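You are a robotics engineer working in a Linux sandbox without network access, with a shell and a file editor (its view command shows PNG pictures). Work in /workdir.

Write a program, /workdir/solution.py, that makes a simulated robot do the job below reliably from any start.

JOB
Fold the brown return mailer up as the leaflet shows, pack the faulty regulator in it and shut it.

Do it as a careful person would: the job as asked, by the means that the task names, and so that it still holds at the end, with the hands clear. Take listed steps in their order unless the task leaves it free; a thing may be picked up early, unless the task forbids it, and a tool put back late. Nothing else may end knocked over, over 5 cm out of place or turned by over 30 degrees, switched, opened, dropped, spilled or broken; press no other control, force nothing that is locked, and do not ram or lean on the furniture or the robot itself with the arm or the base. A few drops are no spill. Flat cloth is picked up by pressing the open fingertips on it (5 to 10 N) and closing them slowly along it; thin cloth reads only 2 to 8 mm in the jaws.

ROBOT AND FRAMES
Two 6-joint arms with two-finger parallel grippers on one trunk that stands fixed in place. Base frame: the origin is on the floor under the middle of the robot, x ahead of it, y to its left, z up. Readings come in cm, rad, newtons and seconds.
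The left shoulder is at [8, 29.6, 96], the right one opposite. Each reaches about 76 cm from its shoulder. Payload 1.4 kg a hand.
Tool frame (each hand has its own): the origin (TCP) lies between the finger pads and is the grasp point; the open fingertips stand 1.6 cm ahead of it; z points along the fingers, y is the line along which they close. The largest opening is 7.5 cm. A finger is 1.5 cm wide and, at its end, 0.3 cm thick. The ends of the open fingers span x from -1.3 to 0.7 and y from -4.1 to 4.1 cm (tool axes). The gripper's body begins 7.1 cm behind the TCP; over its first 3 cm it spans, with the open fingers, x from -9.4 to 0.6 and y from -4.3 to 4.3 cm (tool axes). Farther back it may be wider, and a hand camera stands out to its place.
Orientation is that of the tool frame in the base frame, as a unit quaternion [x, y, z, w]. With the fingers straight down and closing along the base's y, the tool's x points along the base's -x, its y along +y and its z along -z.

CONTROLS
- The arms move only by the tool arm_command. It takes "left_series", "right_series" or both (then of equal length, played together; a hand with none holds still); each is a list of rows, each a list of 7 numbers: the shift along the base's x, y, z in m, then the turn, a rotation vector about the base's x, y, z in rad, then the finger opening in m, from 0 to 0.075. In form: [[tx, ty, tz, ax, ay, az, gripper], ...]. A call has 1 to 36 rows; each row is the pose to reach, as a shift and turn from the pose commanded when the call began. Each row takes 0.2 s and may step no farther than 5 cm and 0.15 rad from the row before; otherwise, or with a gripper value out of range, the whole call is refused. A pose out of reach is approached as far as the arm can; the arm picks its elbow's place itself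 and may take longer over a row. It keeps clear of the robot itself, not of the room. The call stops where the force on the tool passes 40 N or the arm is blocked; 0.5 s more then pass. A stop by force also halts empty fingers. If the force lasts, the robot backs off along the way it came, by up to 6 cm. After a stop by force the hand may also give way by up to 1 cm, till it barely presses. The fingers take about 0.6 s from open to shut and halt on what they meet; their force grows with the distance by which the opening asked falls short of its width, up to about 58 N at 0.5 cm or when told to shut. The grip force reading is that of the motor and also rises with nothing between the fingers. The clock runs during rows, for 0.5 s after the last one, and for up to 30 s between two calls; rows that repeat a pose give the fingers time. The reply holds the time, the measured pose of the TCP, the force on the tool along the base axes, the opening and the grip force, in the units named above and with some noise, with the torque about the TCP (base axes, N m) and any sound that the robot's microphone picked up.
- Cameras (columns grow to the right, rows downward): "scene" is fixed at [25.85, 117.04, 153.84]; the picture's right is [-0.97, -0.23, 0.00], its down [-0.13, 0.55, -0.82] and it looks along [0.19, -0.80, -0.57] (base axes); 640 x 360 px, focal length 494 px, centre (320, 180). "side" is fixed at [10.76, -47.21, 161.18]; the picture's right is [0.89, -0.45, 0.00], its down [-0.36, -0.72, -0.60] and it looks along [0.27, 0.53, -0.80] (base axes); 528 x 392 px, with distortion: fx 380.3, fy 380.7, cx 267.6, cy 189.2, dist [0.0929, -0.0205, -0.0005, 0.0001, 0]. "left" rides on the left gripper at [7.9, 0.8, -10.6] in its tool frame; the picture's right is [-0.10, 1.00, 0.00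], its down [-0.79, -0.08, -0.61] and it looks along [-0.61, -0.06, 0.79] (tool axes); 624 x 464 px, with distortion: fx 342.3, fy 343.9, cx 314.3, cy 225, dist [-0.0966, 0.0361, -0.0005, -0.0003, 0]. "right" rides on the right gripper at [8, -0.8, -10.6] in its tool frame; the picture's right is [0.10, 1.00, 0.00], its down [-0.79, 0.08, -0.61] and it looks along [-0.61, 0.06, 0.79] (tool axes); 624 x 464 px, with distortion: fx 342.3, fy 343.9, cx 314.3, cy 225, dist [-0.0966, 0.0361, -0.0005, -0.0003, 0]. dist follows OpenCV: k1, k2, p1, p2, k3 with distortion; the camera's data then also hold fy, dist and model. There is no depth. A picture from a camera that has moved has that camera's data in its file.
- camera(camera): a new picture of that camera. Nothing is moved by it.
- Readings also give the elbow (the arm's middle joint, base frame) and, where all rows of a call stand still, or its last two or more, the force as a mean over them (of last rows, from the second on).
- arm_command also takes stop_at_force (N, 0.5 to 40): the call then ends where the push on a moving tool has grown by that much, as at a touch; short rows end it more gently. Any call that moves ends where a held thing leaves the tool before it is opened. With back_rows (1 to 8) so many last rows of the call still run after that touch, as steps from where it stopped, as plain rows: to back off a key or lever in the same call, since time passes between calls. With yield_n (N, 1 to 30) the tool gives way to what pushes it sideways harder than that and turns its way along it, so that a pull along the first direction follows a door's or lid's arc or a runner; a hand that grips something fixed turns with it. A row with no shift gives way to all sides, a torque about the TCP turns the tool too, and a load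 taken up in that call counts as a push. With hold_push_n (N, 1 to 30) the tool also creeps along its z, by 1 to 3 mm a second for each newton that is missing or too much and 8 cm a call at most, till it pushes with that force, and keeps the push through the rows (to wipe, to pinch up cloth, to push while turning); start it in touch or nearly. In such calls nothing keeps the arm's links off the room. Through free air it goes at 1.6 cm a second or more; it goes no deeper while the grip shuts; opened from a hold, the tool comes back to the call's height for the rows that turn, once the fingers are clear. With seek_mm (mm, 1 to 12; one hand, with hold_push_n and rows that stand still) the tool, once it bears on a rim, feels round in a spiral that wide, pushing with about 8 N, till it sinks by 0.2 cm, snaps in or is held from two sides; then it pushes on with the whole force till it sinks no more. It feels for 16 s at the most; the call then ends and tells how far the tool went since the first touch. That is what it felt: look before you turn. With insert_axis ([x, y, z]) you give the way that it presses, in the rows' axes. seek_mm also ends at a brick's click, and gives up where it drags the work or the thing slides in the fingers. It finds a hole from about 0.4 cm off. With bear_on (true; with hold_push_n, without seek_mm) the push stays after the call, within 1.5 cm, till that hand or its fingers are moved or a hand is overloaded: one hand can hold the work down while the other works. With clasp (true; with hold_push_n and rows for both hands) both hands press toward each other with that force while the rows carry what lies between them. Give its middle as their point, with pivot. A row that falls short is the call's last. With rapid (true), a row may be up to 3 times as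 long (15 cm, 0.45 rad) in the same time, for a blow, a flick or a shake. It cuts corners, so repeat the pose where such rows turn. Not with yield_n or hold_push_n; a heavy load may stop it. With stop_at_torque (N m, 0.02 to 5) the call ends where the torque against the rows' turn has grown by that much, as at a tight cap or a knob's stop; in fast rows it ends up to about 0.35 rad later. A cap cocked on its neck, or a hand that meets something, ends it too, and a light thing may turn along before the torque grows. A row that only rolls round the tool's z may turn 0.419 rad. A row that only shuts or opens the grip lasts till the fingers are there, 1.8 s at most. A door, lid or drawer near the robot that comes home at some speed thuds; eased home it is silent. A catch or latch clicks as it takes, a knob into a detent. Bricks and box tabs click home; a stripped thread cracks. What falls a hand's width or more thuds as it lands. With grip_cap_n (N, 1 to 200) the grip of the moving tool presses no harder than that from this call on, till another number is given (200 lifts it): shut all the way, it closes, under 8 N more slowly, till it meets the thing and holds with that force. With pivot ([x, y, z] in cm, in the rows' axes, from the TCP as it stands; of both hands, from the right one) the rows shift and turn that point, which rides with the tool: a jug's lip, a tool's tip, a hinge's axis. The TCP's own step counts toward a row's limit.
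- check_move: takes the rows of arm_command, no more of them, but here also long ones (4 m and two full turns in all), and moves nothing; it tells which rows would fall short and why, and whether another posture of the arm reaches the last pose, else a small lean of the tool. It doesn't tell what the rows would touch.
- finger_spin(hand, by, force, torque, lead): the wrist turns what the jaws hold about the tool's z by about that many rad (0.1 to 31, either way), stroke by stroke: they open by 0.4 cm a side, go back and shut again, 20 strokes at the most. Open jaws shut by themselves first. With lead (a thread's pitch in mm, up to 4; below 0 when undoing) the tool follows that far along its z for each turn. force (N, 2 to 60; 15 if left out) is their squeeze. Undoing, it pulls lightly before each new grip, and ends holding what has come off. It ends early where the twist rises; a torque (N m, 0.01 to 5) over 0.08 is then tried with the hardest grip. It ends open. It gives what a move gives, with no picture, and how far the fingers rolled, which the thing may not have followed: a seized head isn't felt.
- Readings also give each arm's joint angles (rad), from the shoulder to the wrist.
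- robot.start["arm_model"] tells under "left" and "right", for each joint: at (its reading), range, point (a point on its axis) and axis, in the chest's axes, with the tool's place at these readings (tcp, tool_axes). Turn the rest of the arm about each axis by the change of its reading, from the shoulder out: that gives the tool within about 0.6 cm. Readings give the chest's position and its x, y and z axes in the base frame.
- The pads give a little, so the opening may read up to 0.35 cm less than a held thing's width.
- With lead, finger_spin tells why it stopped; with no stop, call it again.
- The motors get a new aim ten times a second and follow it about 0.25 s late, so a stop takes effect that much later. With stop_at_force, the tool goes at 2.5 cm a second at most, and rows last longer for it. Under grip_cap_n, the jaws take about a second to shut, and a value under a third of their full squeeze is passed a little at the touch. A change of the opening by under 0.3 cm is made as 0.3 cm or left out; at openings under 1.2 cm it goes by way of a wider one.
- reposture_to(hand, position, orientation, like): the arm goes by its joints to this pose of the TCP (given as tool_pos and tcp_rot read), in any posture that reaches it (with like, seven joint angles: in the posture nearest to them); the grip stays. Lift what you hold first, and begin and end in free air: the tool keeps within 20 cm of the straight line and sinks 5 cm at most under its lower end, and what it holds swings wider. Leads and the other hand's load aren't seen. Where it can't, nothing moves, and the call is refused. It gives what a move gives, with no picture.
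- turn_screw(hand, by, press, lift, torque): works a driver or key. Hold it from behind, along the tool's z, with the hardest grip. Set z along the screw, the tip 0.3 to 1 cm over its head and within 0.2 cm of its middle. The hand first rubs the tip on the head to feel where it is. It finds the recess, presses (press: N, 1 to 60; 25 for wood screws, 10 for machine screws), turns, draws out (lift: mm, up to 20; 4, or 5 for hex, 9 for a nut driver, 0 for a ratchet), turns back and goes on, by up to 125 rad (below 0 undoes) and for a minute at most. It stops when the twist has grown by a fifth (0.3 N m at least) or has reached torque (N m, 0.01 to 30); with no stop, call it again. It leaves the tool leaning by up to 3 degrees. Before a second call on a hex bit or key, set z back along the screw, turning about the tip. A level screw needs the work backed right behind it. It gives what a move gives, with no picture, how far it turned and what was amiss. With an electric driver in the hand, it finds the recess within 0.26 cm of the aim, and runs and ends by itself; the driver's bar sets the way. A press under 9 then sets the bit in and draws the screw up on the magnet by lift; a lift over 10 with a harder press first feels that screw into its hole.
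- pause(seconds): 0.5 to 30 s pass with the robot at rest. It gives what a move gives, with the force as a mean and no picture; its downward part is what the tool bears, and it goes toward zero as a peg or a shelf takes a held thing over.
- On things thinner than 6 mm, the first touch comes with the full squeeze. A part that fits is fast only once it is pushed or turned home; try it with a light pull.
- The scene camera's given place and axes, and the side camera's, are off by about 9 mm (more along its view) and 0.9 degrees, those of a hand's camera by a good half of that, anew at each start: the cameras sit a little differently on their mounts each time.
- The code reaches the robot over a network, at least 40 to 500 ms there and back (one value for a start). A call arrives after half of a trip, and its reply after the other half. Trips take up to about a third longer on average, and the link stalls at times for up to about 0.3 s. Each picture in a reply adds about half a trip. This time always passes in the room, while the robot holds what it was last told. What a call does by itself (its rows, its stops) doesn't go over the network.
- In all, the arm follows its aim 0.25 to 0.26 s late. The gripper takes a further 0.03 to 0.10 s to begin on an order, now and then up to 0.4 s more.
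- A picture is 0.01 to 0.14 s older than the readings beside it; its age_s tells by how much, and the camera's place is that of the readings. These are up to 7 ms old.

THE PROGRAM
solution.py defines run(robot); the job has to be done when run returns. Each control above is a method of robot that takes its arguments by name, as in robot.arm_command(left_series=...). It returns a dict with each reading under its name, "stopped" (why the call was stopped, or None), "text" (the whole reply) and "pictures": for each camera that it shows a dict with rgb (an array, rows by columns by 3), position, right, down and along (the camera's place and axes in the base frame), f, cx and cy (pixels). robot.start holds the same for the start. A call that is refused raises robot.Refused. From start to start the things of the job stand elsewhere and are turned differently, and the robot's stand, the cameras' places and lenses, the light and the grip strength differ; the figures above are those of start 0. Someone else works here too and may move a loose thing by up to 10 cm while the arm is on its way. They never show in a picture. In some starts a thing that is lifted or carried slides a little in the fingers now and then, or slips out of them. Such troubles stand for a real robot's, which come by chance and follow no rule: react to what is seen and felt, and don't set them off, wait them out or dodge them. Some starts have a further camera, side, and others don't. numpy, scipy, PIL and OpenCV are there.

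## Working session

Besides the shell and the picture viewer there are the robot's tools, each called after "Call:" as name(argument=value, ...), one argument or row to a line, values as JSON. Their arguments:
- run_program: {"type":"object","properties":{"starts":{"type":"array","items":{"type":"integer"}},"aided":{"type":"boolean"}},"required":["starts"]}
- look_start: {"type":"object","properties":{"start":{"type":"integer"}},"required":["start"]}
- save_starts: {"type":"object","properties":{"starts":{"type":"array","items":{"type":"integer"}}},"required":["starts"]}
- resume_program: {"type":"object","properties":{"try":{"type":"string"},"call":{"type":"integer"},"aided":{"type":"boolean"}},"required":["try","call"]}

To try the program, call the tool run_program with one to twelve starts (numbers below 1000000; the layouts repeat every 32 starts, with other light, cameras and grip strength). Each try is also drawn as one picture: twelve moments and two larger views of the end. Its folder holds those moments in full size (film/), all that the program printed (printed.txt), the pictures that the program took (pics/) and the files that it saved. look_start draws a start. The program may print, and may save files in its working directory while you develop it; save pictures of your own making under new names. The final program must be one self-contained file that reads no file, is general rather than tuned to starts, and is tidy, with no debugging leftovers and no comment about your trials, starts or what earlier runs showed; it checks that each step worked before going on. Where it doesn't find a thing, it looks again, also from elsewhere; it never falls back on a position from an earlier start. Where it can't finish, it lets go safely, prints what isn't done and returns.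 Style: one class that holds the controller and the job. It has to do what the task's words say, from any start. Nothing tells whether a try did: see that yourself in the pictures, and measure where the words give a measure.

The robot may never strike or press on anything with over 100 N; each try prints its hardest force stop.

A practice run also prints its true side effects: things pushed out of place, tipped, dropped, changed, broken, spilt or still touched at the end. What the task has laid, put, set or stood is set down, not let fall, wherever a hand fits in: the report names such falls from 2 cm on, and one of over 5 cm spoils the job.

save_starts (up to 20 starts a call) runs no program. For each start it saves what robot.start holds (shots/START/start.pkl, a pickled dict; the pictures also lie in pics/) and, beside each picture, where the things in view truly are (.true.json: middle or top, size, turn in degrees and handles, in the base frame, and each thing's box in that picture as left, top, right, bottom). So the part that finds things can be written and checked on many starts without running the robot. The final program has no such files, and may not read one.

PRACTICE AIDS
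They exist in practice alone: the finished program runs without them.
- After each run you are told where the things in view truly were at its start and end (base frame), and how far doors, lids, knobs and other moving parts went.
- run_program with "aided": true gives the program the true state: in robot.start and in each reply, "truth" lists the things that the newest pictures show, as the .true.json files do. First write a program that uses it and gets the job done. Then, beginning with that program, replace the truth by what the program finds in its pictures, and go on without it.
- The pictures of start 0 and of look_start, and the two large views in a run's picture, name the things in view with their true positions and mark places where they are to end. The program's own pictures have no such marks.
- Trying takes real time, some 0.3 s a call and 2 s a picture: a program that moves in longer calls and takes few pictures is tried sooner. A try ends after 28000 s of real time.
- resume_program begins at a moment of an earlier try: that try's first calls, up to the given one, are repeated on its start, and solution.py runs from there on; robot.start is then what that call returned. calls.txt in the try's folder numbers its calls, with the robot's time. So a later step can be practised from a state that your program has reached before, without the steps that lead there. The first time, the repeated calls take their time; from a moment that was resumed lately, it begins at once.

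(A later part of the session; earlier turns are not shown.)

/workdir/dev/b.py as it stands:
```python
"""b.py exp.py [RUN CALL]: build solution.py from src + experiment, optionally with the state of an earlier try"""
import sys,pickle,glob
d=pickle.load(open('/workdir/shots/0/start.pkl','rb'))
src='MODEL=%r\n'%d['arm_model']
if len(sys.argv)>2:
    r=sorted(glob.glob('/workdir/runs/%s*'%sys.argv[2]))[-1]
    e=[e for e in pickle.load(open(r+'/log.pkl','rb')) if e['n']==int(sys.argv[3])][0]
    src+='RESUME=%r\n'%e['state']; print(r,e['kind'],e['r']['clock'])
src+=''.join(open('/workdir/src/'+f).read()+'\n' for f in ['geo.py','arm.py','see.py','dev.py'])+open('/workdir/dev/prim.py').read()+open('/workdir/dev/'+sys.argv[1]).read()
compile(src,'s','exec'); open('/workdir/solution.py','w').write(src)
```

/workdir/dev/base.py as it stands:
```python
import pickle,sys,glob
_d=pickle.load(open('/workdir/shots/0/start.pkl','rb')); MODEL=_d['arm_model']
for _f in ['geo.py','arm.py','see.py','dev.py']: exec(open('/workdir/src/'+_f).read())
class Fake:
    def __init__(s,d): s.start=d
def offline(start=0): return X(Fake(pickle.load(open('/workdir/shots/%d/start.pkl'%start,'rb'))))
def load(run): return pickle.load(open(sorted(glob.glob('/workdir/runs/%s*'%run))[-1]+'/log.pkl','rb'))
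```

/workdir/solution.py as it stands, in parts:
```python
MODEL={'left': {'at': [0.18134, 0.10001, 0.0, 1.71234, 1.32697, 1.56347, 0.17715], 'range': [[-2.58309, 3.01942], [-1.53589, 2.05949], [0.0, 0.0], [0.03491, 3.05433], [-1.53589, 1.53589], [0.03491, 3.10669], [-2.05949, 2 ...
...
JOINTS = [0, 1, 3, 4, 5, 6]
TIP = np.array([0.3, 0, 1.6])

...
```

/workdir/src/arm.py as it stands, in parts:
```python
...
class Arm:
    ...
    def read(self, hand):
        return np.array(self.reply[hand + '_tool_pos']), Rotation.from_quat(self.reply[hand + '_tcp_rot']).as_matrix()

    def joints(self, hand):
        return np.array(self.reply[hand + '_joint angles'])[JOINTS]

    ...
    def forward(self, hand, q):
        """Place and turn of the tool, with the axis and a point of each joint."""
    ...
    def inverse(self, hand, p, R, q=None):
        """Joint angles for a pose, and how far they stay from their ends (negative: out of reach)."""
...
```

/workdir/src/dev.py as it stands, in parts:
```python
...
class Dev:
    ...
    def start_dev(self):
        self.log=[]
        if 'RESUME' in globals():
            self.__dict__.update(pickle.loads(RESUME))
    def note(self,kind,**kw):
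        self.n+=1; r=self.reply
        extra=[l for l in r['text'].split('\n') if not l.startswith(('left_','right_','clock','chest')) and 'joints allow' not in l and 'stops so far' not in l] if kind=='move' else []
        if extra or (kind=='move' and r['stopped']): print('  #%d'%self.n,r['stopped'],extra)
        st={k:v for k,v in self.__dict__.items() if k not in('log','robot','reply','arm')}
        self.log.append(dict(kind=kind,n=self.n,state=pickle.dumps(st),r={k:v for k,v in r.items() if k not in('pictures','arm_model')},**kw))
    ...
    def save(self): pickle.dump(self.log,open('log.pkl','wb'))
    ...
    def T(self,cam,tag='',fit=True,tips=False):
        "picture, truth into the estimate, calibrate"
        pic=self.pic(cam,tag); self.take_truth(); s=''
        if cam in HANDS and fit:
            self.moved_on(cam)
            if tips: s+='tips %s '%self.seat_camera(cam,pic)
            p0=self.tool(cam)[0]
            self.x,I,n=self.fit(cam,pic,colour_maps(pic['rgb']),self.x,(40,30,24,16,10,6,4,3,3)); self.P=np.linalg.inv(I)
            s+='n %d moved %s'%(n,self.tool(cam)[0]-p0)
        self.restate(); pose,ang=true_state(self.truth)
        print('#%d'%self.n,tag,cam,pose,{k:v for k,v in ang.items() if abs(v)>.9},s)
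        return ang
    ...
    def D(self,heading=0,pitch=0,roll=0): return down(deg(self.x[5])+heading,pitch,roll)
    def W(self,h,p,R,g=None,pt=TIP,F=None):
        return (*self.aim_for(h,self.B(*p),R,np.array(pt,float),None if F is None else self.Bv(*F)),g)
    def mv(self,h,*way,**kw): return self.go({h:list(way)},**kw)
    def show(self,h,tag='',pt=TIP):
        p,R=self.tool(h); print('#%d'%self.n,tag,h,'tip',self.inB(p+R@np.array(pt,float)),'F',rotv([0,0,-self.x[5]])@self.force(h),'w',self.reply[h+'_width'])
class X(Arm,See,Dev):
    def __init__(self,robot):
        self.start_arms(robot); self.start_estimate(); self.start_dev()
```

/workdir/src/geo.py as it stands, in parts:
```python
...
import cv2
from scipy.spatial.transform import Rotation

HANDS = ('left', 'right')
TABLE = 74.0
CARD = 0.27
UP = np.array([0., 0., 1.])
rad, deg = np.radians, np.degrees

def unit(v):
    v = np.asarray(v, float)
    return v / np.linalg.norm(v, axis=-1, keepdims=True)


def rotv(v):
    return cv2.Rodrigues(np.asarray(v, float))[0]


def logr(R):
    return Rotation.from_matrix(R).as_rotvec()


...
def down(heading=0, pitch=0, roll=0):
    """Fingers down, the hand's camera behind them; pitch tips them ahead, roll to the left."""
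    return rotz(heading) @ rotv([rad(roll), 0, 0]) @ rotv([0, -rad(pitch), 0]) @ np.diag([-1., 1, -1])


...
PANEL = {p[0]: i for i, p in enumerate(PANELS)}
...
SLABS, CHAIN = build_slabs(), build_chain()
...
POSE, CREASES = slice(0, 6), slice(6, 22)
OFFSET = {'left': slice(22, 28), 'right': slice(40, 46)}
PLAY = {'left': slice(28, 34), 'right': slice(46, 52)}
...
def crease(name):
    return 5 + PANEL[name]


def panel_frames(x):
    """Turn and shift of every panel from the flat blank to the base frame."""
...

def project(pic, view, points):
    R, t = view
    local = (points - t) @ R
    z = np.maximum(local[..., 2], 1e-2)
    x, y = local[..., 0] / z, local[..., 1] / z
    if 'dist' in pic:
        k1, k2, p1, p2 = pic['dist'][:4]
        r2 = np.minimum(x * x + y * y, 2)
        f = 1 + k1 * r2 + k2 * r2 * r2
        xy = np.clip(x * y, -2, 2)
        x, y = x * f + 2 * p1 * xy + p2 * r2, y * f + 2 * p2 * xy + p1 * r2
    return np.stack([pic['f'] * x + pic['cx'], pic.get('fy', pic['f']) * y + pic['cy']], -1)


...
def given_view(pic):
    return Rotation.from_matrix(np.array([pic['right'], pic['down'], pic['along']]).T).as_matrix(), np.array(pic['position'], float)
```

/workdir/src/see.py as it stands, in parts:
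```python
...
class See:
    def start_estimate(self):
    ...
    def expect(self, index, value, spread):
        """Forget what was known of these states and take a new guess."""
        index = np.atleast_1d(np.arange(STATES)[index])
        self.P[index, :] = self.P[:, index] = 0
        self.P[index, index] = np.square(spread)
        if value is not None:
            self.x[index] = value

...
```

View /workdir/dev/m.png

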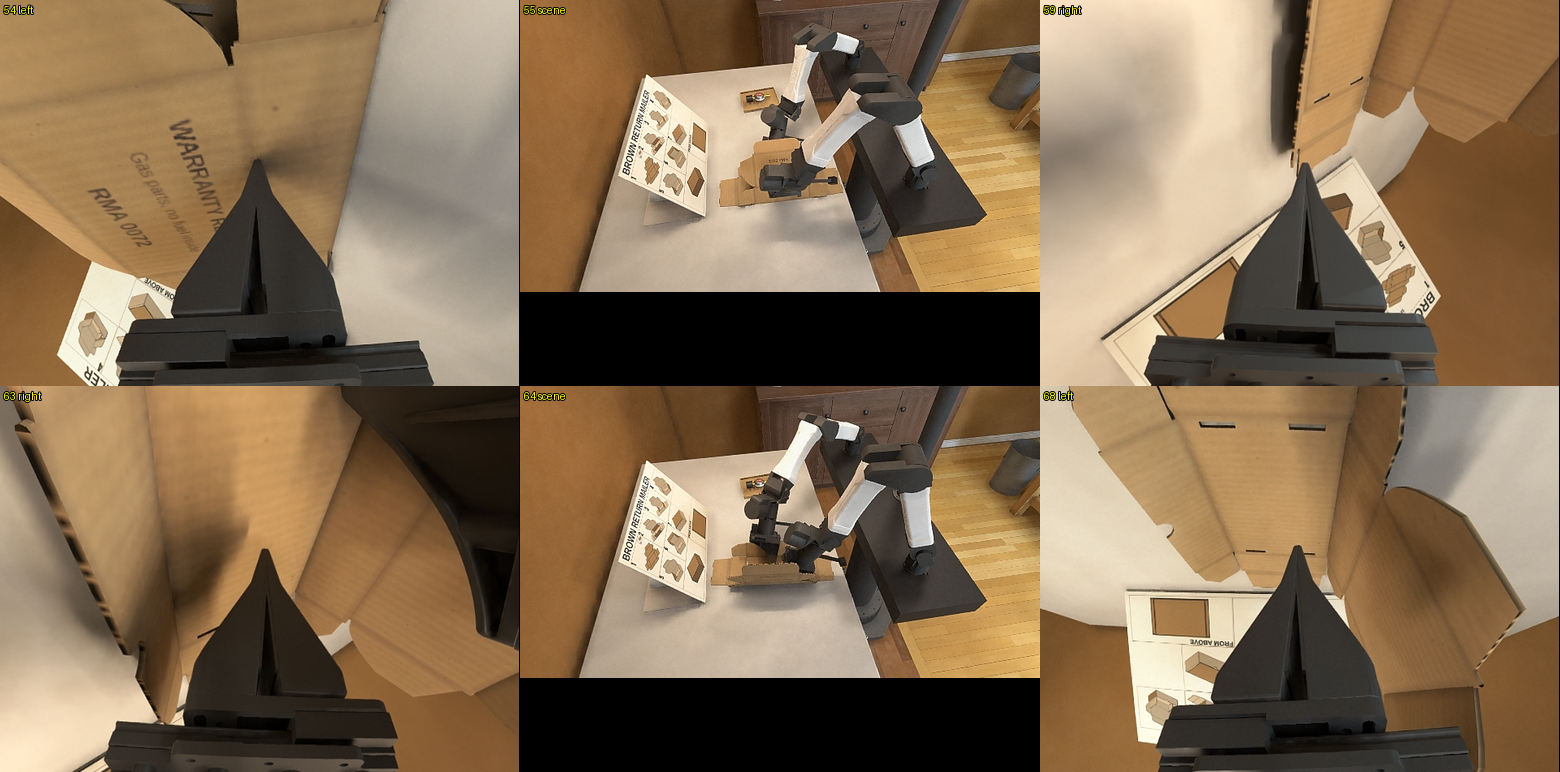

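```bash
cd /workdir; cat runs/024_start21/calls.txt | sed -n 55,66p | cut -c1-200; ls runs/024_start21/film; python3 - <<'E'
from PIL import Image
import pickle
L=pickle.load(open('/workdir/runs/024_start21/log.pkl','rb'))
for e in L:
    if 59<=e['n']<=68:
        r=e['r']; print(e['n'],r['clock'],r['left_tool_pos'],r['left_contact_force'],r['right_tool_pos'],r['right_contact_force'])
    if e['n']==64: Image.fromarray(e['pic']['rgb']).crop((220,120,440,300)).resize((880,720),Image.LANCZOS).save('/workdir/dev/m.png')
E
```

```text
55 98.7 s camera
56 101.0 s arm_command
57 103.4 s arm_command
58 107.0 s arm_command
59 107.1 s camera
60 110.1 s arm_command
61 112.9 s arm_command
62 118.4 s arm_command
63 118.5 s camera
64 118.7 s camera
65 126.5 s arm_command
66 128.3 s arm_command
00_79s.png
01_88s.png
02_98s.png
03_99s.png
04_107s.png
05_113s.png
06_113s.png
07_119s.png
08_127s.png
09_133s.png
10_140s.png
11_140s.png
59 107.0 [33.05, 36.49, 97.19] [1.8, 0.4, -0.3] [45.75, 1.72, 85.05] [5.0, 2.3, -1.4]
60 110.1 [38.88, 20.1, 77.33] [-0.1, -0.5, 3.6] [45.7, 1.67, 85.04] [3.2, 1.6, -1.4]
61 112.9 [37.99, 20.46, 75.7] [-7.1, 1.5, 31.3] [45.7, 1.68, 85.05] [2.9, 1.0, -1.6]
62 118.4 [38.03, 20.45, 75.7] [-6.4, 0.8, 29.6] [45.76, 15.5, 77.75] [-0.2, -1.5, 0.5]
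63 118.4 [38.03, 20.45, 75.7] [-6.4, 0.8, 29.6] [45.76, 15.5, 77.75] [-0.2, -1.5, 0.5]
64 118.4 [38.03, 20.45, 75.7] [-6.4, 0.8, 29.6] [45.76, 15.5, 77.75] [-0.2, -1.5, 0.5]
65 126.5 [38.04, 20.45, 75.71] [-6.3, 2.3, 30.7] [35.24, -29.0, 94.87] [-0.3, 0.9, -2.0]
66 128.3 [38.04, 20.44, 75.71] [-6.3, 3.3, 29.5] [30.1, -44.95, 97.81] [-3.5, 2.4, -1.8]
67 130.8 [38.02, 20.59, 85.55] [0.7, -0.5, -3.3] [30.11, -44.95, 97.81] [-2.4, 1.7, -1.1]
68 130.8 [38.02, 20.59, 85.55] [0.7, -0.5, -3.3] [30.11, -44.95, 97.81] [-2.4, 1.7, -1.1]
```

View /workdir/dev/m.png

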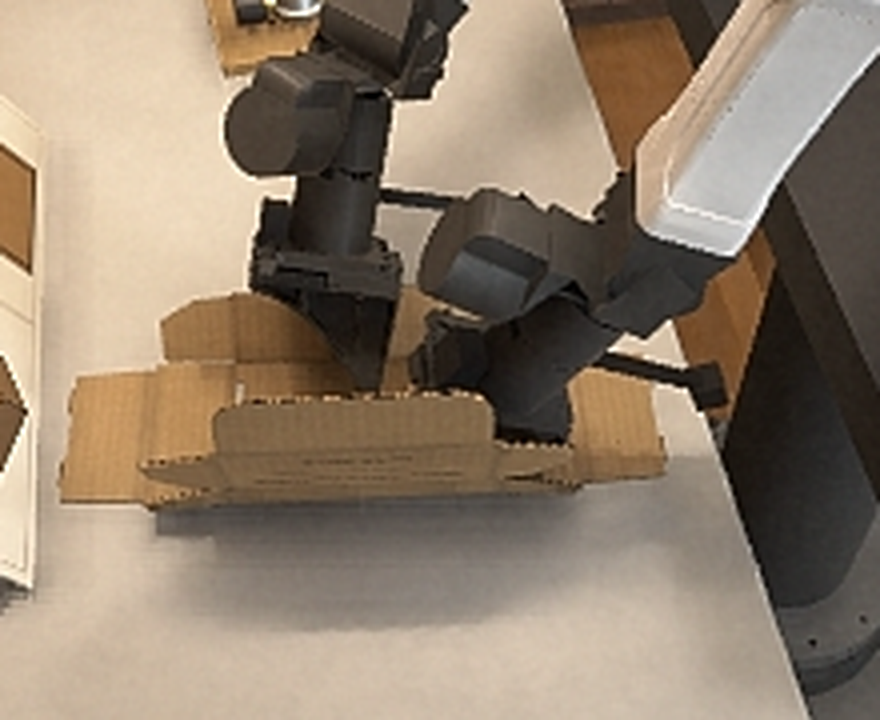

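```bash
cd /workdir
python3 - <<'E'
exec(open('/workdir/dev/base.py').read())
c=offline()
q=c.joints('left'); p,R,ax,pts=c.forward('left',q)
print(q,c.arm['left']['range'].T); print(pts, ax); print('in tool',(pts-p)@R); print(c.reply['left_elbow'])
import time; t=time.time()
for i in range(200): c.forward('left',q)
print((time.time()-t)/200)
t=time.time()
for i in range(20): c.inverse('left',np.array([45,20,80.]),down(0,20,30))
print((time.time()-t)/20)
print([k for k in c.reply.keys()])
E
python3 - <<'E'
from PIL import Image
import pickle
ims=[]
for run,n in (('024',55),('023',57),('022',57)):
    import glob
    L=pickle.load(open(glob.glob('/workdir/runs/%s*'%run)[0]+'/log.pkl','rb'))
    e=[e for e in L if e['n']==n][0]; ims.append(Image.fromarray(e['pic']['rgb']).crop((240,20,560,300)).resize((560,490),Image.LANCZOS))
m=Image.new('RGB',(1680,490)); [m.paste(a,(560*i,0)) for i,a in enumerate(ims)]; m.save('/workdir/dev/m.png')
E
```

```text
[0.18 0.1  1.71 1.33 1.56 0.18] [[-2.58 -1.54  0.03 -1.54  0.03 -2.06]
 [ 3.02  2.06  3.05  1.54  3.11  2.06]]
[[  6.01  30.02  91.91]
 [  7.98  29.66  96.  ]
 [ 10.54  29.18 122.27]
 [ 35.35  24.62 122.27]
 [ 39.27  23.9  114.89]
 [ 35.4   24.58 111.34]] [[ 0.    0.   -1.  ]
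 [ 0.18  0.98  0.  ]
 [ 0.18  0.98  0.  ]
 [ 0.18  0.98 -0.  ]
 [ 0.98 -0.18  0.  ]
 [-0.    0.01  1.  ]]
in tool [[ 25.08   5.4    6.19]
 [ 23.1    5.02   2.11]
 [ 20.44   4.37 -24.15]
 [ -4.39  -0.05 -24.03]
 [ -8.29  -0.68 -16.63]
 [ -4.4    0.   -13.1 ]]
[10.58, 29.21, 122.31]
0.00016949295997619628
0.002206408977508545
['stopped', 'text', 'clock', 'left_tool_pos', 'left_tcp_rot', 'left_contact_force', 'left_moment', 'left_width', 'left_grip_force', 'left_joint angles', 'left_elbow', 'right_tool_pos', 'right_tcp_rot', 'right_contact_force', 'right_moment', 'right_width', 'right_grip_force', 'right_joint angles', 'right_elbow', 'chest position', 'chest axes', 'pictures', 'arm_model']
```

View /workdir/dev/m.png

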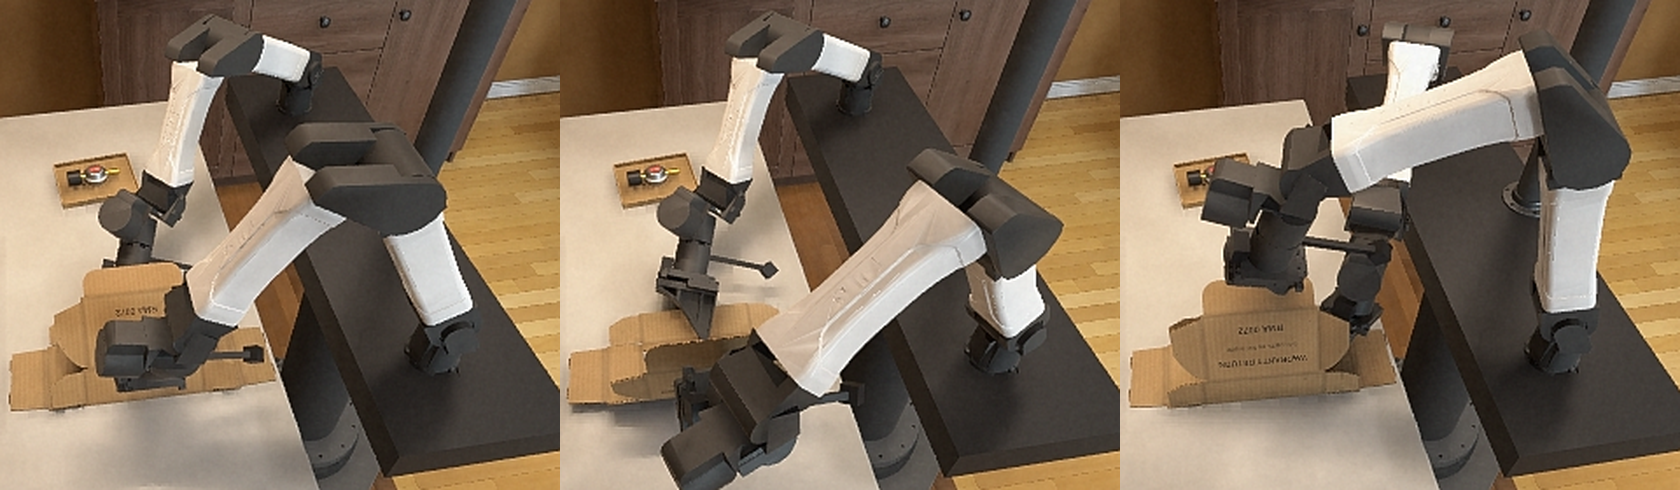

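```bash
cd /workdir; cat > src/arm.py <<'E'
STIFFNESS = np.array([250, 350, 250, 20, 22, 18.])
JOINTS = [0, 1, 3, 4, 5, 6]
TIP = np.array([0.3, 0, 1.6])
MOUNTING_PLATE = np.array([[-12, -45, 78], [15.5, 45, 85.5]])
# Balls that cover a finger (at no opening) and the rest of the hand: x, y, z in the tool frame and radius.
FINGER_BALLS = np.array([(-0.3, 0.15, 0.9, 0.7), (-0.8, 0.3, -0.7, 1.1), (-0.5, 0.6, -2.6, 1.2), (-2.9, 0.6, -2.6, 1.2),
                         (-0.7, 0.9, -5, 1.5), (-3.1, 0.9, -5, 1.5), (-5.5, 0.9, -5.2, 1.5)])
HAND_BALLS = np.array([(x, y, -9, 2.3) for x in (-7.4, -4.4, -1.4) for y in (-2.3, 0, 2.3)]
                      + [(-4.4, 0, -13, 3.3), (-4.4, 0, -17, 3.6), (1.5, 0, -12.5, 1), (4.5, 0, -12, 1), (8.3, 0, -11.3, 2.1)])


class Hitch(Exception):
    """A step did not go as planned."""


class Arm:
    def start_arms(self, robot):
        self.robot, self.reply = robot, robot.start
        chest = np.array(self.reply['chest position'])
        self.arm = {}
        self.reply['arm_model'] = self.reply.get('arm_model') or MODEL  # DEV
        for hand, model in self.reply['arm_model'].items():
            self.arm[hand] = dict(at=np.array(model['at'])[JOINTS], range=np.array(model['range'])[JOINTS],
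                                  point=np.array(model['point'])[JOINTS] + chest, axis=unit(np.array(model['axis'])[JOINTS]),
                                  tcp=np.array(model['tcp']) + chest,
                                  turn=Rotation.from_matrix(np.array(model['tool_axes']).T).as_matrix())
        self.aim = {hand: self.read(hand) for hand in HANDS}
        self.opening = {hand: self.reply[hand + '_width'] for hand in HANDS}
        self.obstacles = []

    # ---- kinematics

    def read(self, hand):
        return np.array(self.reply[hand + '_tool_pos']), Rotation.from_quat(self.reply[hand + '_tcp_rot']).as_matrix()

    def joints(self, hand):
        return np.array(self.reply[hand + '_joint angles'])[JOINTS]

    def force(self, hand):
        return np.array(self.reply[hand + '_contact_force'])

    def forward(self, hand, q):
        """Place and turn of the tool, with the axis and a point of each joint."""
        arm, R, t, axes, points = self.arm[hand], np.eye(3), np.zeros(3), [], []
        for axis, point, angle in zip(arm['axis'], arm['point'], q - arm['at']):
            axes.append(R @ axis)
            points.append(R @ point + t)
            turn = rotv(axis * angle)
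            t, R = t + R @ (point - turn @ point), R @ turn
        return R @ arm['tcp'] + t, R @ arm['turn'], np.array(axes), np.array(points)

    def inverse(self, hand, p, R):
        """Joint angles for a pose, and how far they stay from their ends (negative: out of reach)."""
        arm = self.arm[hand]
        low, high = arm['range'].T
        bearing = np.arctan2(*(p - arm['point'][0])[1::-1])
        q = np.array([-bearing, 0.6, 1.6, 0.6, 1.57, 0])
        weight = np.array([1, 1, 1, 20, 20, 20.])
        for _ in range(40):
            at, turn, axes, points = self.forward(hand, q)
            error = np.r_[p - at, logr(R @ turn.T)] * weight
            if error @ error < 1e-6:
                break
            J = np.vstack([np.cross(axes, at - points).T, axes.T]) * weight[:, None]
            change = np.linalg.solve(J.T @ J + 0.5 * np.eye(6), J.T @ error)
            q = np.clip(q + change * min(1, 0.5 / np.abs(change).max()), low - 0.6, high + 0.6)
        return q, min((q - low).min(), (high - q).min(), ELBOW_STRAIGHT - q[2]) - np.linalg.norm(error)

    def misreading(self, hand, x):
        return x[OFFSET[hand]] + x[PLAY[hand]]

    def tool(self, hand, x=None):
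        """Where the tool truly is, by the estimate."""
        q, (p, R) = self.joints(hand), self.read(hand)
        before, after = self.forward(hand, q), self.forward(hand, q + self.misreading(hand, self.x if x is None else x))
        return p + after[0] - before[0], after[1] @ before[1].T @ R

    def aim_for(self, hand, p, R, point=TIP, push=None):
        """The pose to command so that this point of the tool is truly at p and pushes with that force.

        Where the arm falls short, the tool leans toward the shoulder until it doesn't.
        """
        low, high = self.arm[hand]['range'].T
        lean = rotv(rad(2) * unit(np.cross(p - self.arm[hand]['point'][0], UP)))
        for _ in range(12):
            q, margin = self.inverse(hand, p - R @ point, R)
            at, turn, axes, points = self.forward(hand, q)
            wanted = q - self.x[OFFSET[hand]] - 0.7 * self.x[PLAY[hand]]
            if push is not None:
                wanted += np.cross(axes, p - points) @ push / 100 / STIFFNESS
            if min(margin + 0.05, (wanted - low).min(), (high - wanted).min()) > 0.05:
                break
            R = lean @ R
        after = self.forward(hand, wanted)
        return p - R @ point + after[0] - at, after[1] @ turn.T @ R

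    # ---- free paths

    def balls(self, hand, postures, opening):
        """Centres (for each posture) and radii of the balls that cover an arm; the fingers come first."""
        arm, R, t, links = self.arm[hand], np.eye(3)[None], np.zeros((1, 3)), []
        for axis, point, angles in zip(arm['axis'], arm['point'], (postures - arm['at']).T):
            turn = Rotation.from_rotvec(np.outer(angles, axis)).as_matrix()
            t, R = t + (R @ (point - turn @ point)[..., None])[..., 0], R @ turn
            links.append((R, t))
        finger = FINGER_BALLS + (0, opening / 2, 0, 0)
        tool = np.vstack([finger, finger * (1, -1, 1, 1), HAND_BALLS])
        _, _, elbow, wrist, knuckle, _ = arm['point']
        parts = ((5, arm['tcp'] + tool[:, :3] @ arm['turn'].T, tool[:, 3]),
                 (3, np.array([knuckle + 1.5 * arm['axis'][4], (knuckle + wrist) / 2]), [4, 4]),
                 (2, np.linspace(wrist, elbow, 6), np.linspace(4, 6, 6)))
        centres = [points @ links[link][0].transpose(0, 2, 1) + links[link][1][:, None] for link, points, _ in parts]
        return np.concatenate(centres, 1), np.concatenate([radii for _, _, radii in parts])

    def clearance(self, hand, postures, opening):
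        """For each posture, the arm's distance from the mailer, the furniture and the other arm."""
        centres, radii = self.balls(hand, postures + self.x[OFFSET[hand]], opening)
        other = other_hand(hand)
        others, other_radii = self.balls(other, self.joints(other)[None], self.opening[other])
        gaps = [centres[..., 2] - TABLE, distance_to_panels(panel_frames(self.x), centres),
                (np.linalg.norm(centres[:, :, None] - others, axis=-1) - other_radii).min(-1) - 1]
        for low, high in [MOUNTING_PLATE] + self.obstacles:
            gaps.append(np.linalg.norm(centres - np.clip(centres, low, high), axis=-1))
        return (np.min(gaps, 0) - radii).min(1)

    def route(self, hand, goal, opening, margin=3.0):
        """Postures that lead to the goal through free air: the shortest way over random stations."""
        start, (low, high) = self.joints(hand), self.arm[hand]['range'].T
        random, scale = np.random.default_rng(0), np.array([45, 45, 30, 15, 15, 8.])
        stations = start + random.uniform(-0.1, 1.1, (160, 1)).clip(0, 1) * (goal - start)
        stations += random.uniform(0.15, 1, (160, 1)) * random.normal((0, -0.4, 0.1, -0.2, 0, 0), (.3, .3, .3, .35, .3, .2), (160, 6))
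        stations = np.clip(stations, low + 0.08, np.minimum(high - 0.08, (9, 9, ELBOW_STRAIGHT, 9, 9, 9)))
        stations = np.vstack([start, goal, stations[self.clearance(hand, stations, opening) > margin][:60]])
        length = np.linalg.norm((stations[:, None] - stations) * scale, axis=-1) + 3
        tight, cost, checked = self.clearance(hand, stations[:2], opening), length.copy(), set()
        while True:
            came_from = dijkstra(cost, indices=1, return_predecessors=True)[1]
            path = [0]
            while path[-1] != 1:
                path.append(came_from[path[-1]])
            fresh = {(min(a, b), max(a, b)) for a, b in zip(path, path[1:])} - checked
            if not fresh or len(checked) > 400:
                return stations[path]
            for a, b in fresh:
                postures = np.linspace(stations[a], stations[b], int(length[a, b] / 1.5) + 2)
                from_ends = np.linalg.norm((postures[:, None] - stations[:2]) * scale, axis=-1)
                wanted = np.minimum(margin, (tight - 0.3 + 0.15 * from_ends).min(1))
                cost[a, b] = cost[b, a] = length[a, b] + 30 * np.maximum(wanted - self.clearance(hand, postures, opening), 0).sum()
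            checked |= fresh

    # ---- motion

    def rows(self, hand, way, step, turn):
        (p0, R0), g0, rows = self.aim[hand], self.opening[hand], []
        for p1, R1, g1 in way:
            p1, R1, g1 = p0 if p1 is None else p1, R0 if R1 is None else R1, g0 if g1 is None else g1
            swing = logr(R1 @ R0.T)
            count = int(max(1, np.ceil(np.linalg.norm(p1 - p0) / step), np.ceil(np.linalg.norm(swing) / turn)))
            rows += [(p0 + (p1 - p0) * s, rotv(swing * s) @ R0, g0 + (g1 - g0) * s) for s in np.arange(1, count + 1) / count]
            p0, R0, g0 = p1, R1, g1
        return rows

    def go(self, ways, step=3.0, turn=0.13, **options):
        """Lead each hand through its list of (place, turn, opening)."""
        series = {hand: self.rows(hand, way, step, turn) for hand, way in ways.items()}
        count = max(map(len, series.values()))
        series = {hand: [rows[int(np.ceil((i + 1) * len(rows) / count)) - 1] for i in range(count)] for hand, rows in series.items()}
        for first in range(0, count, 36):
            call = {}
            for hand, rows in series.items():
                p0, R0 = self.aim[hand]
                call[hand + '_series'] = [[*((p - p0) / 100).tolist(), *logr(R @ R0.T).tolist(), float(np.clip(g, 0, 7.5)) / 100]
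                                          for p, R, g in rows[first:first + 36]]
            self.reply = self.robot.arm_command(**call, **options)
            short = self.reply['stopped'] or 'out of reach' in self.reply['text']
            for hand in HANDS:
                if hand in series and not short:
                    p, R, self.opening[hand] = series[hand][first:first + 36][-1]
                    self.aim[hand] = p, R
                elif hand in series or self.reply['stopped']:
                    self.aim[hand], self.opening[hand] = self.read(hand), self.reply[hand + '_width']
            self.note('move')  # DEV
            if short:
                raise Hitch(self.reply['stopped'] or 'a hand fell short of its aim')

    def move(self, hand, *way, **options):
        self.go({hand: way}, **options)

    def travel(self, hand, target, *then, **options):
        """Go to the target round whatever is in the way, and on through the poses that follow."""
        p, R, opening = target
        opening = self.opening[hand] if opening is None else opening
        stations, way = self.route(hand, self.inverse(hand, p, R)[0], max(opening, self.opening[hand])), []
        for a, b in zip(stations, stations[1:]):
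            fine = [self.forward(hand, q)[:2] for q in np.linspace(a, b, 12)]
            need = max(max(np.linalg.norm(u[0] - v[0]) / 4, np.linalg.norm(logr(u[1] @ v[1].T)) / 0.125) for u, v in zip(fine, fine[1:]))
            way += [(*self.forward(hand, q)[:2], None) for q in np.linspace(a, b, int(11 * need) + 2)[1:]]
        way = [(p1, R1, None if i < 2 else opening) for i, (p1, R1, _) in enumerate(way[:-1])] + [(p, R, opening)]
        self.move(hand, *way, *self.rows_after(hand, way[-1], then), step=4.5, turn=0.14, **options)

    def rows_after(self, hand, begin, way, step=2.0):
        """A way in short steps, from a pose that the hand has not reached yet."""
        aim, opening = self.aim[hand], self.opening[hand]
        self.aim[hand], self.opening[hand] = begin[:2], begin[2]
        rows = self.rows(hand, way, step, 0.12)
        self.aim[hand], self.opening[hand] = aim, opening
        return rows
E
python3 - <<'E'
s=open('/workdir/src/geo.py').read()
s=s.replace("from scipy.spatial.transform import Rotation\n","from scipy.sparse.csgraph import dijkstra\nfrom scipy.spatial.transform import Rotation\n")
s=s.replace("def unit(v):","def other_hand(hand):\n    return HANDS[1 - HANDS.index(hand)]\n\n\ndef unit(v):")
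s=s.replace("def project(pic",'''def distance_to_panels(frames, points):
    """A lower bound of each point's distance from the nearest panel."""
    nearest = np.inf
    for (normals, offsets), R, t in zip(SLABS, *frames):
        beyond = np.maximum((points - t) @ (R @ normals.T) - offsets, 0)
        nearest = np.minimum(nearest, np.hypot(beyond[..., :-2].max(-1), beyond[..., -2:].max(-1)))
    return nearest


def project(pic''')
open('/workdir/src/geo.py','w').write(s)
s=open('/workdir/src/arm.py').read()
s=s.replace("TIP = np","ELBOW_STRAIGHT = 2.95\nTIP = np",1); open('/workdir/src/arm.py','w').write(s)
E
cat > dev/balls.py <<'E'
exec(open('/workdir/dev/base.py').read())
c=offline(21); ims=[]
print(c.joints('left'),c.inverse('left',*c.read('left')), c.inverse('right',*c.read('right')))
for run,n in (('024',55),('023',57),('022',57)):
    e=[e for e in load(run) if e['n']==n][0]; c.reply=e['r']; c.__dict__.update(pickle.loads(e['state'])); c.obstacles=[]
    pic=e['pic']; v=given_view(pic); im=cv2.resize(pic['rgb'],None,fx=2,fy=2,interpolation=cv2.INTER_CUBIC)
    for h in HANDS:
        C,r=c.balls(h,c.joints(h)[None],0); print(c.joints(h),c.clearance(h,c.joints(h)[None],0))
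        for p,rr in zip(C[0],r):
            u=project(pic,v,p)*2; cv2.circle(im,(int(u[0]),int(u[1])),int(2*rr*pic['f']/((p-v[1])@v[0][:,2])),(255,0,0) if h=='left' else (0,255,0))
    ims.append(im[40:600,500:1060])
cv2.imwrite('/workdir/dev/m.png',np.hstack(ims)[...,::-1])
import time; t=time.time(); c.reply=[e for e in load('024') if e['n']==59][0]['r']; c.__dict__.update(pickle.loads([e for e in load('024') if e['n']==59][0]['state']))
p,R,_=c.W('left',(-5,1.5,9),c.D(0,30,-8)); st=c.route('left',c.inverse('left',p,R)[0],0); print(time.time()-t,[c.forward('left',q)[0] for q in st])
E
python3 dev/balls.py
```

```text
[-0.69  0.06  1.72  1.35  1.58 -0.68] (array([-0.69,  0.06,  1.72,  1.35,  1.58, -0.68]), np.float64(0.1819882749269254)) (array([0.62, 0.41, 1.43, 1.29, 1.56, 0.61]), np.float64(0.240893802190409))
[0.01 0.52 2.09 0.22 1.06 0.16] [0.14]
[ 0.69  1.07  1.69 -0.58  1.15  1.14] [-0.7]
[-0.38  0.52  1.64  1.06  0.67 -0.3 ] [-1.05]
[ 0.68  1.05  1.7  -0.56  1.15  1.13] [-1.35]
[0.24 0.25 1.76 0.8  1.4  0.23] [-0.06]
[1.11 0.99 1.26 0.46 1.7  0.28] [-0.37]
0.48596835136413574 [array([33.04, 36.47, 97.19]), array([32.38, 27.37, 97.76]), array([38.37,  6.1 , 94.46]), array([38.95, 20.08, 84.67])]
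```

View /workdir/dev/m.png

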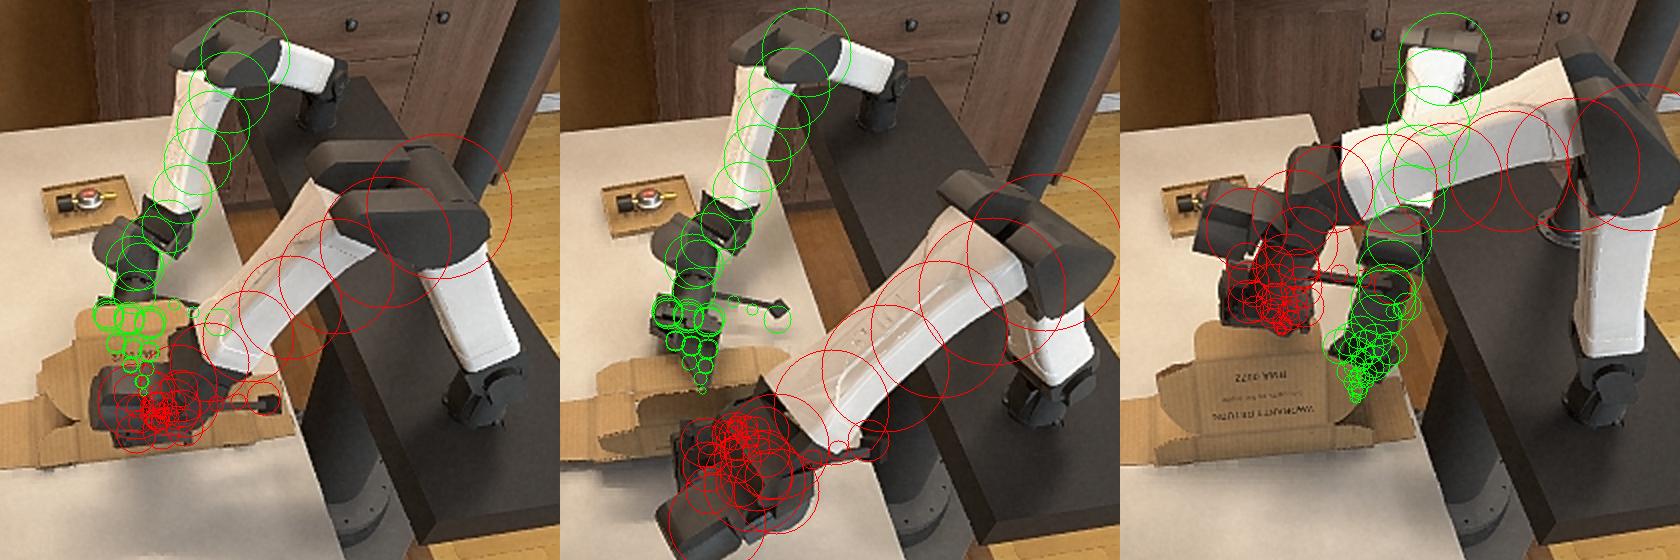

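```bash
cd /workdir; python3 - <<'E'
s=open('/workdir/src/arm.py').read()
s=s.replace("""        parts = ((5,""","""        crook = 6 * unit(np.cross(wrist - elbow, arm['axis'][2]))
        parts = ((5,""")
s=s.replace("knuckle + 1.5 * arm['axis'][4], (knuckle + wrist) / 2]), [4, 4]","knuckle + 2.5 * arm['axis'][4], (knuckle + wrist) / 2]), [4.4, 4]")
s=s.replace("np.linspace(wrist, elbow, 6), np.linspace(4, 6, 6)","np.linspace(wrist, elbow + crook, 6), np.linspace(4.3, 6, 6)")
open('/workdir/src/arm.py','w').write(s)
s=open('/workdir/src/dev.py').read()
s=s.replace("    def mv(self,h,*way,**kw): return self.go({h:list(way)},**kw)\n","    def mv(self,h,*way,**kw): return self.go({h:list(way)},**kw)\n    def look(self,h,tag=''): return self.T(h,tag)\n")
s=s.replace("class X(Arm,See,Dev):","class X(Dev,Job,Arm,See):").replace("self.start_arms(robot); self.start_estimate(); self.start_dev()","self.start_arms(robot); self.start_estimate(); self.start_dev()")
s=s.replace("{k:v for k,v in ang.items() if abs(v)>.9}","' '.join('%s %.0f'%(k,ang[k]) for k in PANEL if abs(ang.get(k,0))>1.9)")
s=s.replace("'tip',self.inB","'tip',self.inB")
open('/workdir/src/dev.py','w').write(s)
for f in ('dev/b.py','dev/base.py'):
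    s=open(f).read().replace("'see.py','dev.py'","'see.py','job.py','dev.py'").replace("+open('/workdir/dev/prim.py').read()",""); open(f,'w').write(s)
E
cat > src/job.py <<'E'
def vec(*v):
    return np.array(v, float)


class Job:
    # ---- the mailer's frame: x along the floor, y toward the lid, z up from the table

    def angle(self, name):
        return deg(self.x[crease(name)])

    def on_panel(self, name, point, **angles):
        """Where a point of the flat blank lies in the mailer's frame, if these creases stood so."""
        x = self.x.copy()
        x[POSE] = 0, 0, CARD / 2, 0, 0, 0
        for panel, angle in angles.items():
            x[crease(panel)] = rad(angle)
        R, t = panel_frames(x)
        return R[PANEL[name]] @ point + t[PANEL[name]]

    def at(self, hand, place, turn, opening=0.0, point=TIP, push=None):
        """A pose to command, from a place, turn and push in the mailer's frame."""
        frame = rotv(self.x[5] * UP)
        return (*self.aim_for(hand, vec(*self.x[:2], TABLE) + frame @ place, frame @ turn, point,
                              None if push is None else frame @ push), opening)

    def park(self, hand):
        side = 1 if hand == 'left' else -1
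        self.travel(hand, (vec(30, side * 48, 96), down(side * 30, 15), None))

    def hold(self, hand, place, turn, force=18, then=None):
        """Press the floor on the table with shut fingers."""
        place = vec(*place, CARD)
        self.travel(hand, self.at(hand, place - 8 * turn[:, 2], turn))
        self.look(hand)
        touch = self.at(hand, place, turn, push=-4 * UP)
        self.move(hand, self.at(hand, place + UP, turn), step=2)
        self.move(hand, touch, touch, self.at(hand, place, turn, push=-force * UP), step=0.6)
        self.show(hand, 'hold')

    def let_go(self, hand):
        p, R = self.read(hand)
        self.move(hand, (p + 0.3 * UP, R, None), (p + 1.5 * UP, R, None), (p + 1.5 * UP - 7 * R[:, 2], R, None), step=1.5)

    def fold_back_wall(self):
        worker, holder = HANDS
        tuck = self.angle('tuck')
        self.travel(worker, self.at(worker, vec(-3, 30, 5), down(0, 15, -45)))
        self.look(worker)
        self.hold(holder, (-1, -4), down(0, 20, 55))
        edge = self.on_panel('tuck', (-3, 26.6, 0))
        way = [self.at(worker, vec(-3, edge[1] + ahead, height), down(0, 15, -45)) for ahead, height in ((1.2, 1.3), (-0.3, 0.5))]
        for a in np.arange(6, 153, 5):
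            y = 5.645 + np.interp(a, [0, 40, 65, 115], [19.6, 18.3, 18, 4.5])
            panel = 'tuck' if y > 21.92 else 'lid' if y > 10.965 else 'back'
            place = self.on_panel(panel, (-3, y, -0.5), back=a, lid=min(a, np.interp(y, [11, 24], [0, 12])), tuck=tuck)
            push = np.interp(a, [60, 115, 150], [0, 4, 8]) * vec(0, -np.sin(rad(a)), np.cos(rad(a)))
            way.append(self.at(worker, place, down(0, 15, np.interp(a, [50, 70, 110, 146], [-45, -55, -50, -30])), push=push))
        self.move(worker, *way)
        self.T(worker, 'peak', fit=False)
        self.move(worker, *[self.at(worker, self.on_panel('back', (-3, 10.2, -0.5), back=a), down(0, 15, -55)) for a in (125, 105, 85, 65)],
                  self.at(worker, vec(-3, 14, 6), down(0, 15, -55)))
        self.expect(crease('back'), rad(71), rad(5))
        self.let_go(holder)

    def fold_front_wall(self):
        holder, worker = HANDS
        self.travel(worker, self.at(worker, vec(2.5, -15, 6), down(0, 15, 48)))
        self.look(worker)
        self.hold(holder, (-5, 1), down(0, 25, -5))
        rest = self.angle('front')
        way = [self.at(worker, self.on_panel('front', (2.5, -12.3, -0.7), front=rest), down(0, 15, 48))]
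        for a in np.arange(rest, 153, 6):
            push = np.interp(a, [50, 90, 150], [0, 4, 8]) * vec(0, np.sin(rad(a)), np.cos(rad(a)))
            way.append(self.at(worker, self.on_panel('front', (2.5, -9.7, -0.5), front=a),
                               down(0, 15, np.interp(a, [90, 150], [48, 35])), push=push))
        self.move(worker, *way)
        self.T(worker, 'peak', fit=False)
        self.move(worker, *[self.at(worker, self.on_panel('front', (2.5, -9.7, -0.5), front=a), down(0, 15, 48)) for a in (125, 105, 85, 65)],
                  self.at(worker, vec(2.5, -14, 6), down(0, 15, 48)))
        self.expect(crease('front'), rad(73), rad(5))
        self.let_go(holder)

    def carry_by_front(self, hand, goal, x=-2.8):
        """Take the front wall between the fingers and set the mailer down at the goal (x, y, turn)."""
        def pose(reach, opening):
            return self.at(hand, self.on_panel('front', (x, -5.645 - reach, 0)), down(0, 15, 90 - self.angle('front')), opening)
        self.travel(hand, pose(9, 4))
        self.look(hand)
        self.move(hand, pose(6, 4), pose(2.5, 4), *[pose(2.5, 0)] * 3, step=1.5)
        begin, way = self.x[[0, 1, 5]], []
        for share in np.linspace(0, 1, 14):
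            self.x[[0, 1, 5]] = begin + share * (vec(goal[0], goal[1], rad(goal[2])) - begin)
            p, R, opening = pose(2.5, 0)
            way.append((p + UP, R, opening))
        self.move(hand, *way, pose(2.5, 0), *[pose(2.5, 4)] * 3, pose(9, 4), step=2, turn=0.08)
        self.expect([0, 1, 5], None, [1, 1, 0.05])

    def fold_ear(self, hand, wall, side):
        s, t = (-1 if side == 'L' else 1), (-1 if wall == 'front' else 1)
        name = wall + 'ear' + side
        def pose(a, reach=4.2, behind=0.0, force=0.0):
            normal = self.on_panel(name, (0, 0, 1), **{name: a}) - self.on_panel(name, (0, 0, 0), **{name: a})
            turn = down(90 + s * 90, np.interp(a, [0, 60, 150], [42, 35, 20]), -s * (15 if wall == 'front' else 20))
            blade = np.array([(-1.5, -0.45, 0.3), (-1.5, 0.45, 0.3), (0.6, -0.45, 0.3), (0.6, 0.45, 0.3), (0.6, 0, 1.6), (-0.8, 0, 1.6)])
            offset = ((blade - TIP) @ turn.T @ normal).max() + CARD / 2 + behind
            return self.at(hand, self.on_panel(name, (s * (9 + reach), t * 8.2, -offset), **{name: a}), turn, push=force * normal)
        rest = self.angle(name)
        p, R, _ = pose(rest, 4.2, 1.2)
        self.travel(hand, (p - 5 * R[:, 2], R, 0))
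        self.look(hand)
        self.move(hand, pose(rest, 4.2, 1.2), *[pose(a, np.interp(a, [0, 60], [4.2, 3.5]), 0, 2 * min(a / 30, 1)) for a in np.arange(rest, 160, 9)])
        self.T(hand, 'peak', fit=False)
        self.move(hand, *[pose(a, 3.5) for a in (140, 120, 100, 85)])
        p, R = self.aim[hand]
        self.move(hand, (p + 4 * UP - 3 * R[:, 2], R, None))
        self.look(hand, 'set')
E
cat > dev/g1.py <<'E'
def run(robot):
    c=X(robot)
    try:
        c.fold_back_wall(); c.fold_front_wall(); c.park('right'); c.carry_by_front('left',(42,17,-90)); c.look('left'); c.T('scene')
    finally: c.save()
E
python3 dev/b.py g1.py 022 48
```

```text
/workdir/runs/022_start21 pic 78.9
```

Call:
resume_program(
  try="022_start21",
  call=48,
  aided=true,
)

```text
start 21: the program ran to its end; ended at 139 s after 27 calls; force stops 0; side effects: none; picture: runs/025_start21/film.png
truly, at the start (base frame, cm): brown return mailer middle [44.0, 16.5, 74.1], turned -2.0 degrees; faulty regulator middle [47.3, -27.8, 76.0], turned 5.0 degrees; brown return mailer inside top [44.0, 16.9, 74.3], turned -2.0 degrees; brown return mailer left front ear middle [32.3, 8.6, 74.1], turned to -0.0 degrees (shut 90.0, open 0.0); brown return mailer front wall middle [43.8, 8.2, 74.1], turned to 0.0 degrees (shut 90.0, open 0.0); brown return mailer left lid wing middle [34.3, 33.3, 74.1], turned to 0.0 degrees (shut 90.0, open 0.0); regulator tray middle [46.9, -27.8, 74.7], turned 5.0 degrees; brown return mailer left outer wall middle [32.0, 16.8, 74.1], turned to -0.0 degrees (shut 90.0, open 0.0); brown return mailer left wall top middle [29.0, 16.9, 74.1], turned to 0.0 degrees (shut 90.0, open 0.0); brown return mailer tuck flap middle [44.6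, 40.7, 74.1], turned to -0.0 degrees (shut 90.0, open 0.0); brown return mailer left inner wall middle [26.1, 17.0, 74.1], turned to 0.0 degrees (shut 90.0, open 0.0); brown return mailer left back ear middle [32.8, 25.0, 74.1], turned to 0.0 degrees (shut 90.0, open 0.0); brown return mailer right front ear middle [55.2, 8.0, 74.1], turned to -0.0 degrees (shut 90.0, open 0.0); brown return mailer lid middle [44.4, 32.9, 74.1], turned to -0.0 degrees (shut 90.0, open 0.0); brown return mailer back wall middle [44.2, 24.8, 74.1], turned to -0.0 degrees (shut 90.0, open 0.0); brown return mailer right outer wall middle [56.0, 16.2, 74.1], turned to -0.0 degrees (shut 90.0, open 0.0)
truly, at the end (base frame, cm): brown return mailer middle [42.0, 17.4, 74.2], turned -90.0 degrees; faulty regulator middle [47.3, -27.8, 76.0], turned 5.0 degrees; brown return mailer inside top [42.4, 17.4, 74.3], turned -90.0 degrees; brown return mailer front wall middle [35.7, 17.3, 76.7], turned to 74.8 degrees (shut 90.0, open 0.0); brown return mailer left front ear middle [35.5, 28.8, 76.6], turned to -2.4 degrees (shut 90.0, open 0.0); brown return mailer left outer wall middle [41.9, 29.4, 74.2], turned to -0.0 degrees (shut 90.0, open 0.0); brown return mailer right front ear middle [35.7, 5.9, 76.6], turned to -2.4 degrees (shut 90.0, open 0.0); brown return mailer left wall top middle [41.9, 32.4, 74.2], turned to 0.0 degrees (shut 90.0, open 0.0); brown return mailer back wall middle [50.4, 17.5, 74.2], turned to 0.2 degrees (shut 90.0, open 0.0); brown return mailer left inner wall middle [41.9, 35.3, 74.2], turned to 0.0 degrees (shut 90.0, open 0.0); brown return mailer right outer wall middle [42.1, 5.4, 74.2], turned to -0.0 degrees (shut 90.0, open 0.0); brown return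 mailer left back ear middle [50.1, 28.9, 74.2], turned to 0.3 degrees (shut 90.0, open 0.0); brown return mailer right wall top middle [42.2, 2.4, 74.2], turned to 0.0 degrees (shut 90.0, open 0.0); brown return mailer right back ear middle [50.3, 6.0, 74.2], turned to 0.2 degrees (shut 90.0, open 0.0); brown return mailer right inner wall middle [42.2, -0.5, 74.2], turned to 0.1 degrees (shut 90.0, open 0.0); brown return mailer lid middle [58.5, 17.5, 74.2], turned to 0.1 degrees (shut 90.0, open 0.0)
truly, parts that move: brown return mailer left front ear turns from 90 (shut) to 0 (open) degrees: -0 at the start, -13.4 to -0 on the way, -2.4 at the end; brown return mailer front wall turns from 90 (shut) to 0 (open) degrees: 0 at the start, 0 to 141.7 on the way, 74.8 at the end; brown return mailer left lid wing turns from 90 (shut) to 0 (open) degrees: 0 at the start, 0 to 0.2 on the way, 0.2 at the end; brown return mailer left outer wall turns from 90 (shut) to 0 (open) degrees: -0 at the start, -0.1 to -0 on the way, -0 at the end; brown return mailer left wall top turns from 90 (shut) to 0 (open) degrees: 0 at the start, 0 to 0 on the way, 0 at the end; brown return mailer tuck flap turns from 90 (shut) to 0 (open) degrees: -0 at the start, -0 to 22.6 on the way, 17.2 at the end; brown return mailer left inner wall turns from 90 (shut) to 0 (open) degrees: 0 at the start, 0 to 0 on the way, 0 at the end; brown return mailer left back ear turns from 90 (shut) to 0 (open) degrees: 0 at the start, 0 to 0.3 on the way, 0.3 at the end
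#50  left [44.3  18.5  74.2  -1.15  0.  ] tuck 23 n 147 moved [ 0.21 -0.17  0.31]
#52  right [44.3  18.5  74.2  -1.15  0.  ] front 73 tuck 23 n 92 moved [-0.09  0.09  0.08]
#54 hold right tip [-1.58 -4.44 -0.26] F [-0.04 -3.1  15.2 ] w 0.0
#56 peak left [45.1 18.9 75.1 -1.   2. ] front 73 
#60  right [44.4  19.1  74.2  -2.86  0.  ] front 73 tuck 17 n 119 moved [ 0.07 -0.03  0.13]
#62  left [44.4  19.1  74.2  -2.86  0.  ] front 73 n 192 moved [ 0.08  0.09 -0.07]
#64 hold left tip [-6.01  1.46  0.13] F [-3.98  1.51 24.2 ] w 0.0
#66 peak right [44.4  19.1  74.1  -2.86  0.  ] front 142 frontearL -13 frontearR -13 
#71  left [44.3  19.1  74.2  -2.86  0.  ] front 77 frontearL -2 frontearR -2 n 109 moved [ 0.17  0.19 -0.05]
#74  left [ 42.   17.4  74.2 -89.5   0. ] front 75 frontearL -2 frontearR -2 n 135 moved [ 0.07  0.29 -0.06]
#75  scene [ 42.   17.4  74.2 -89.5   0. ] front 75 frontearL -2 frontearR -2
```

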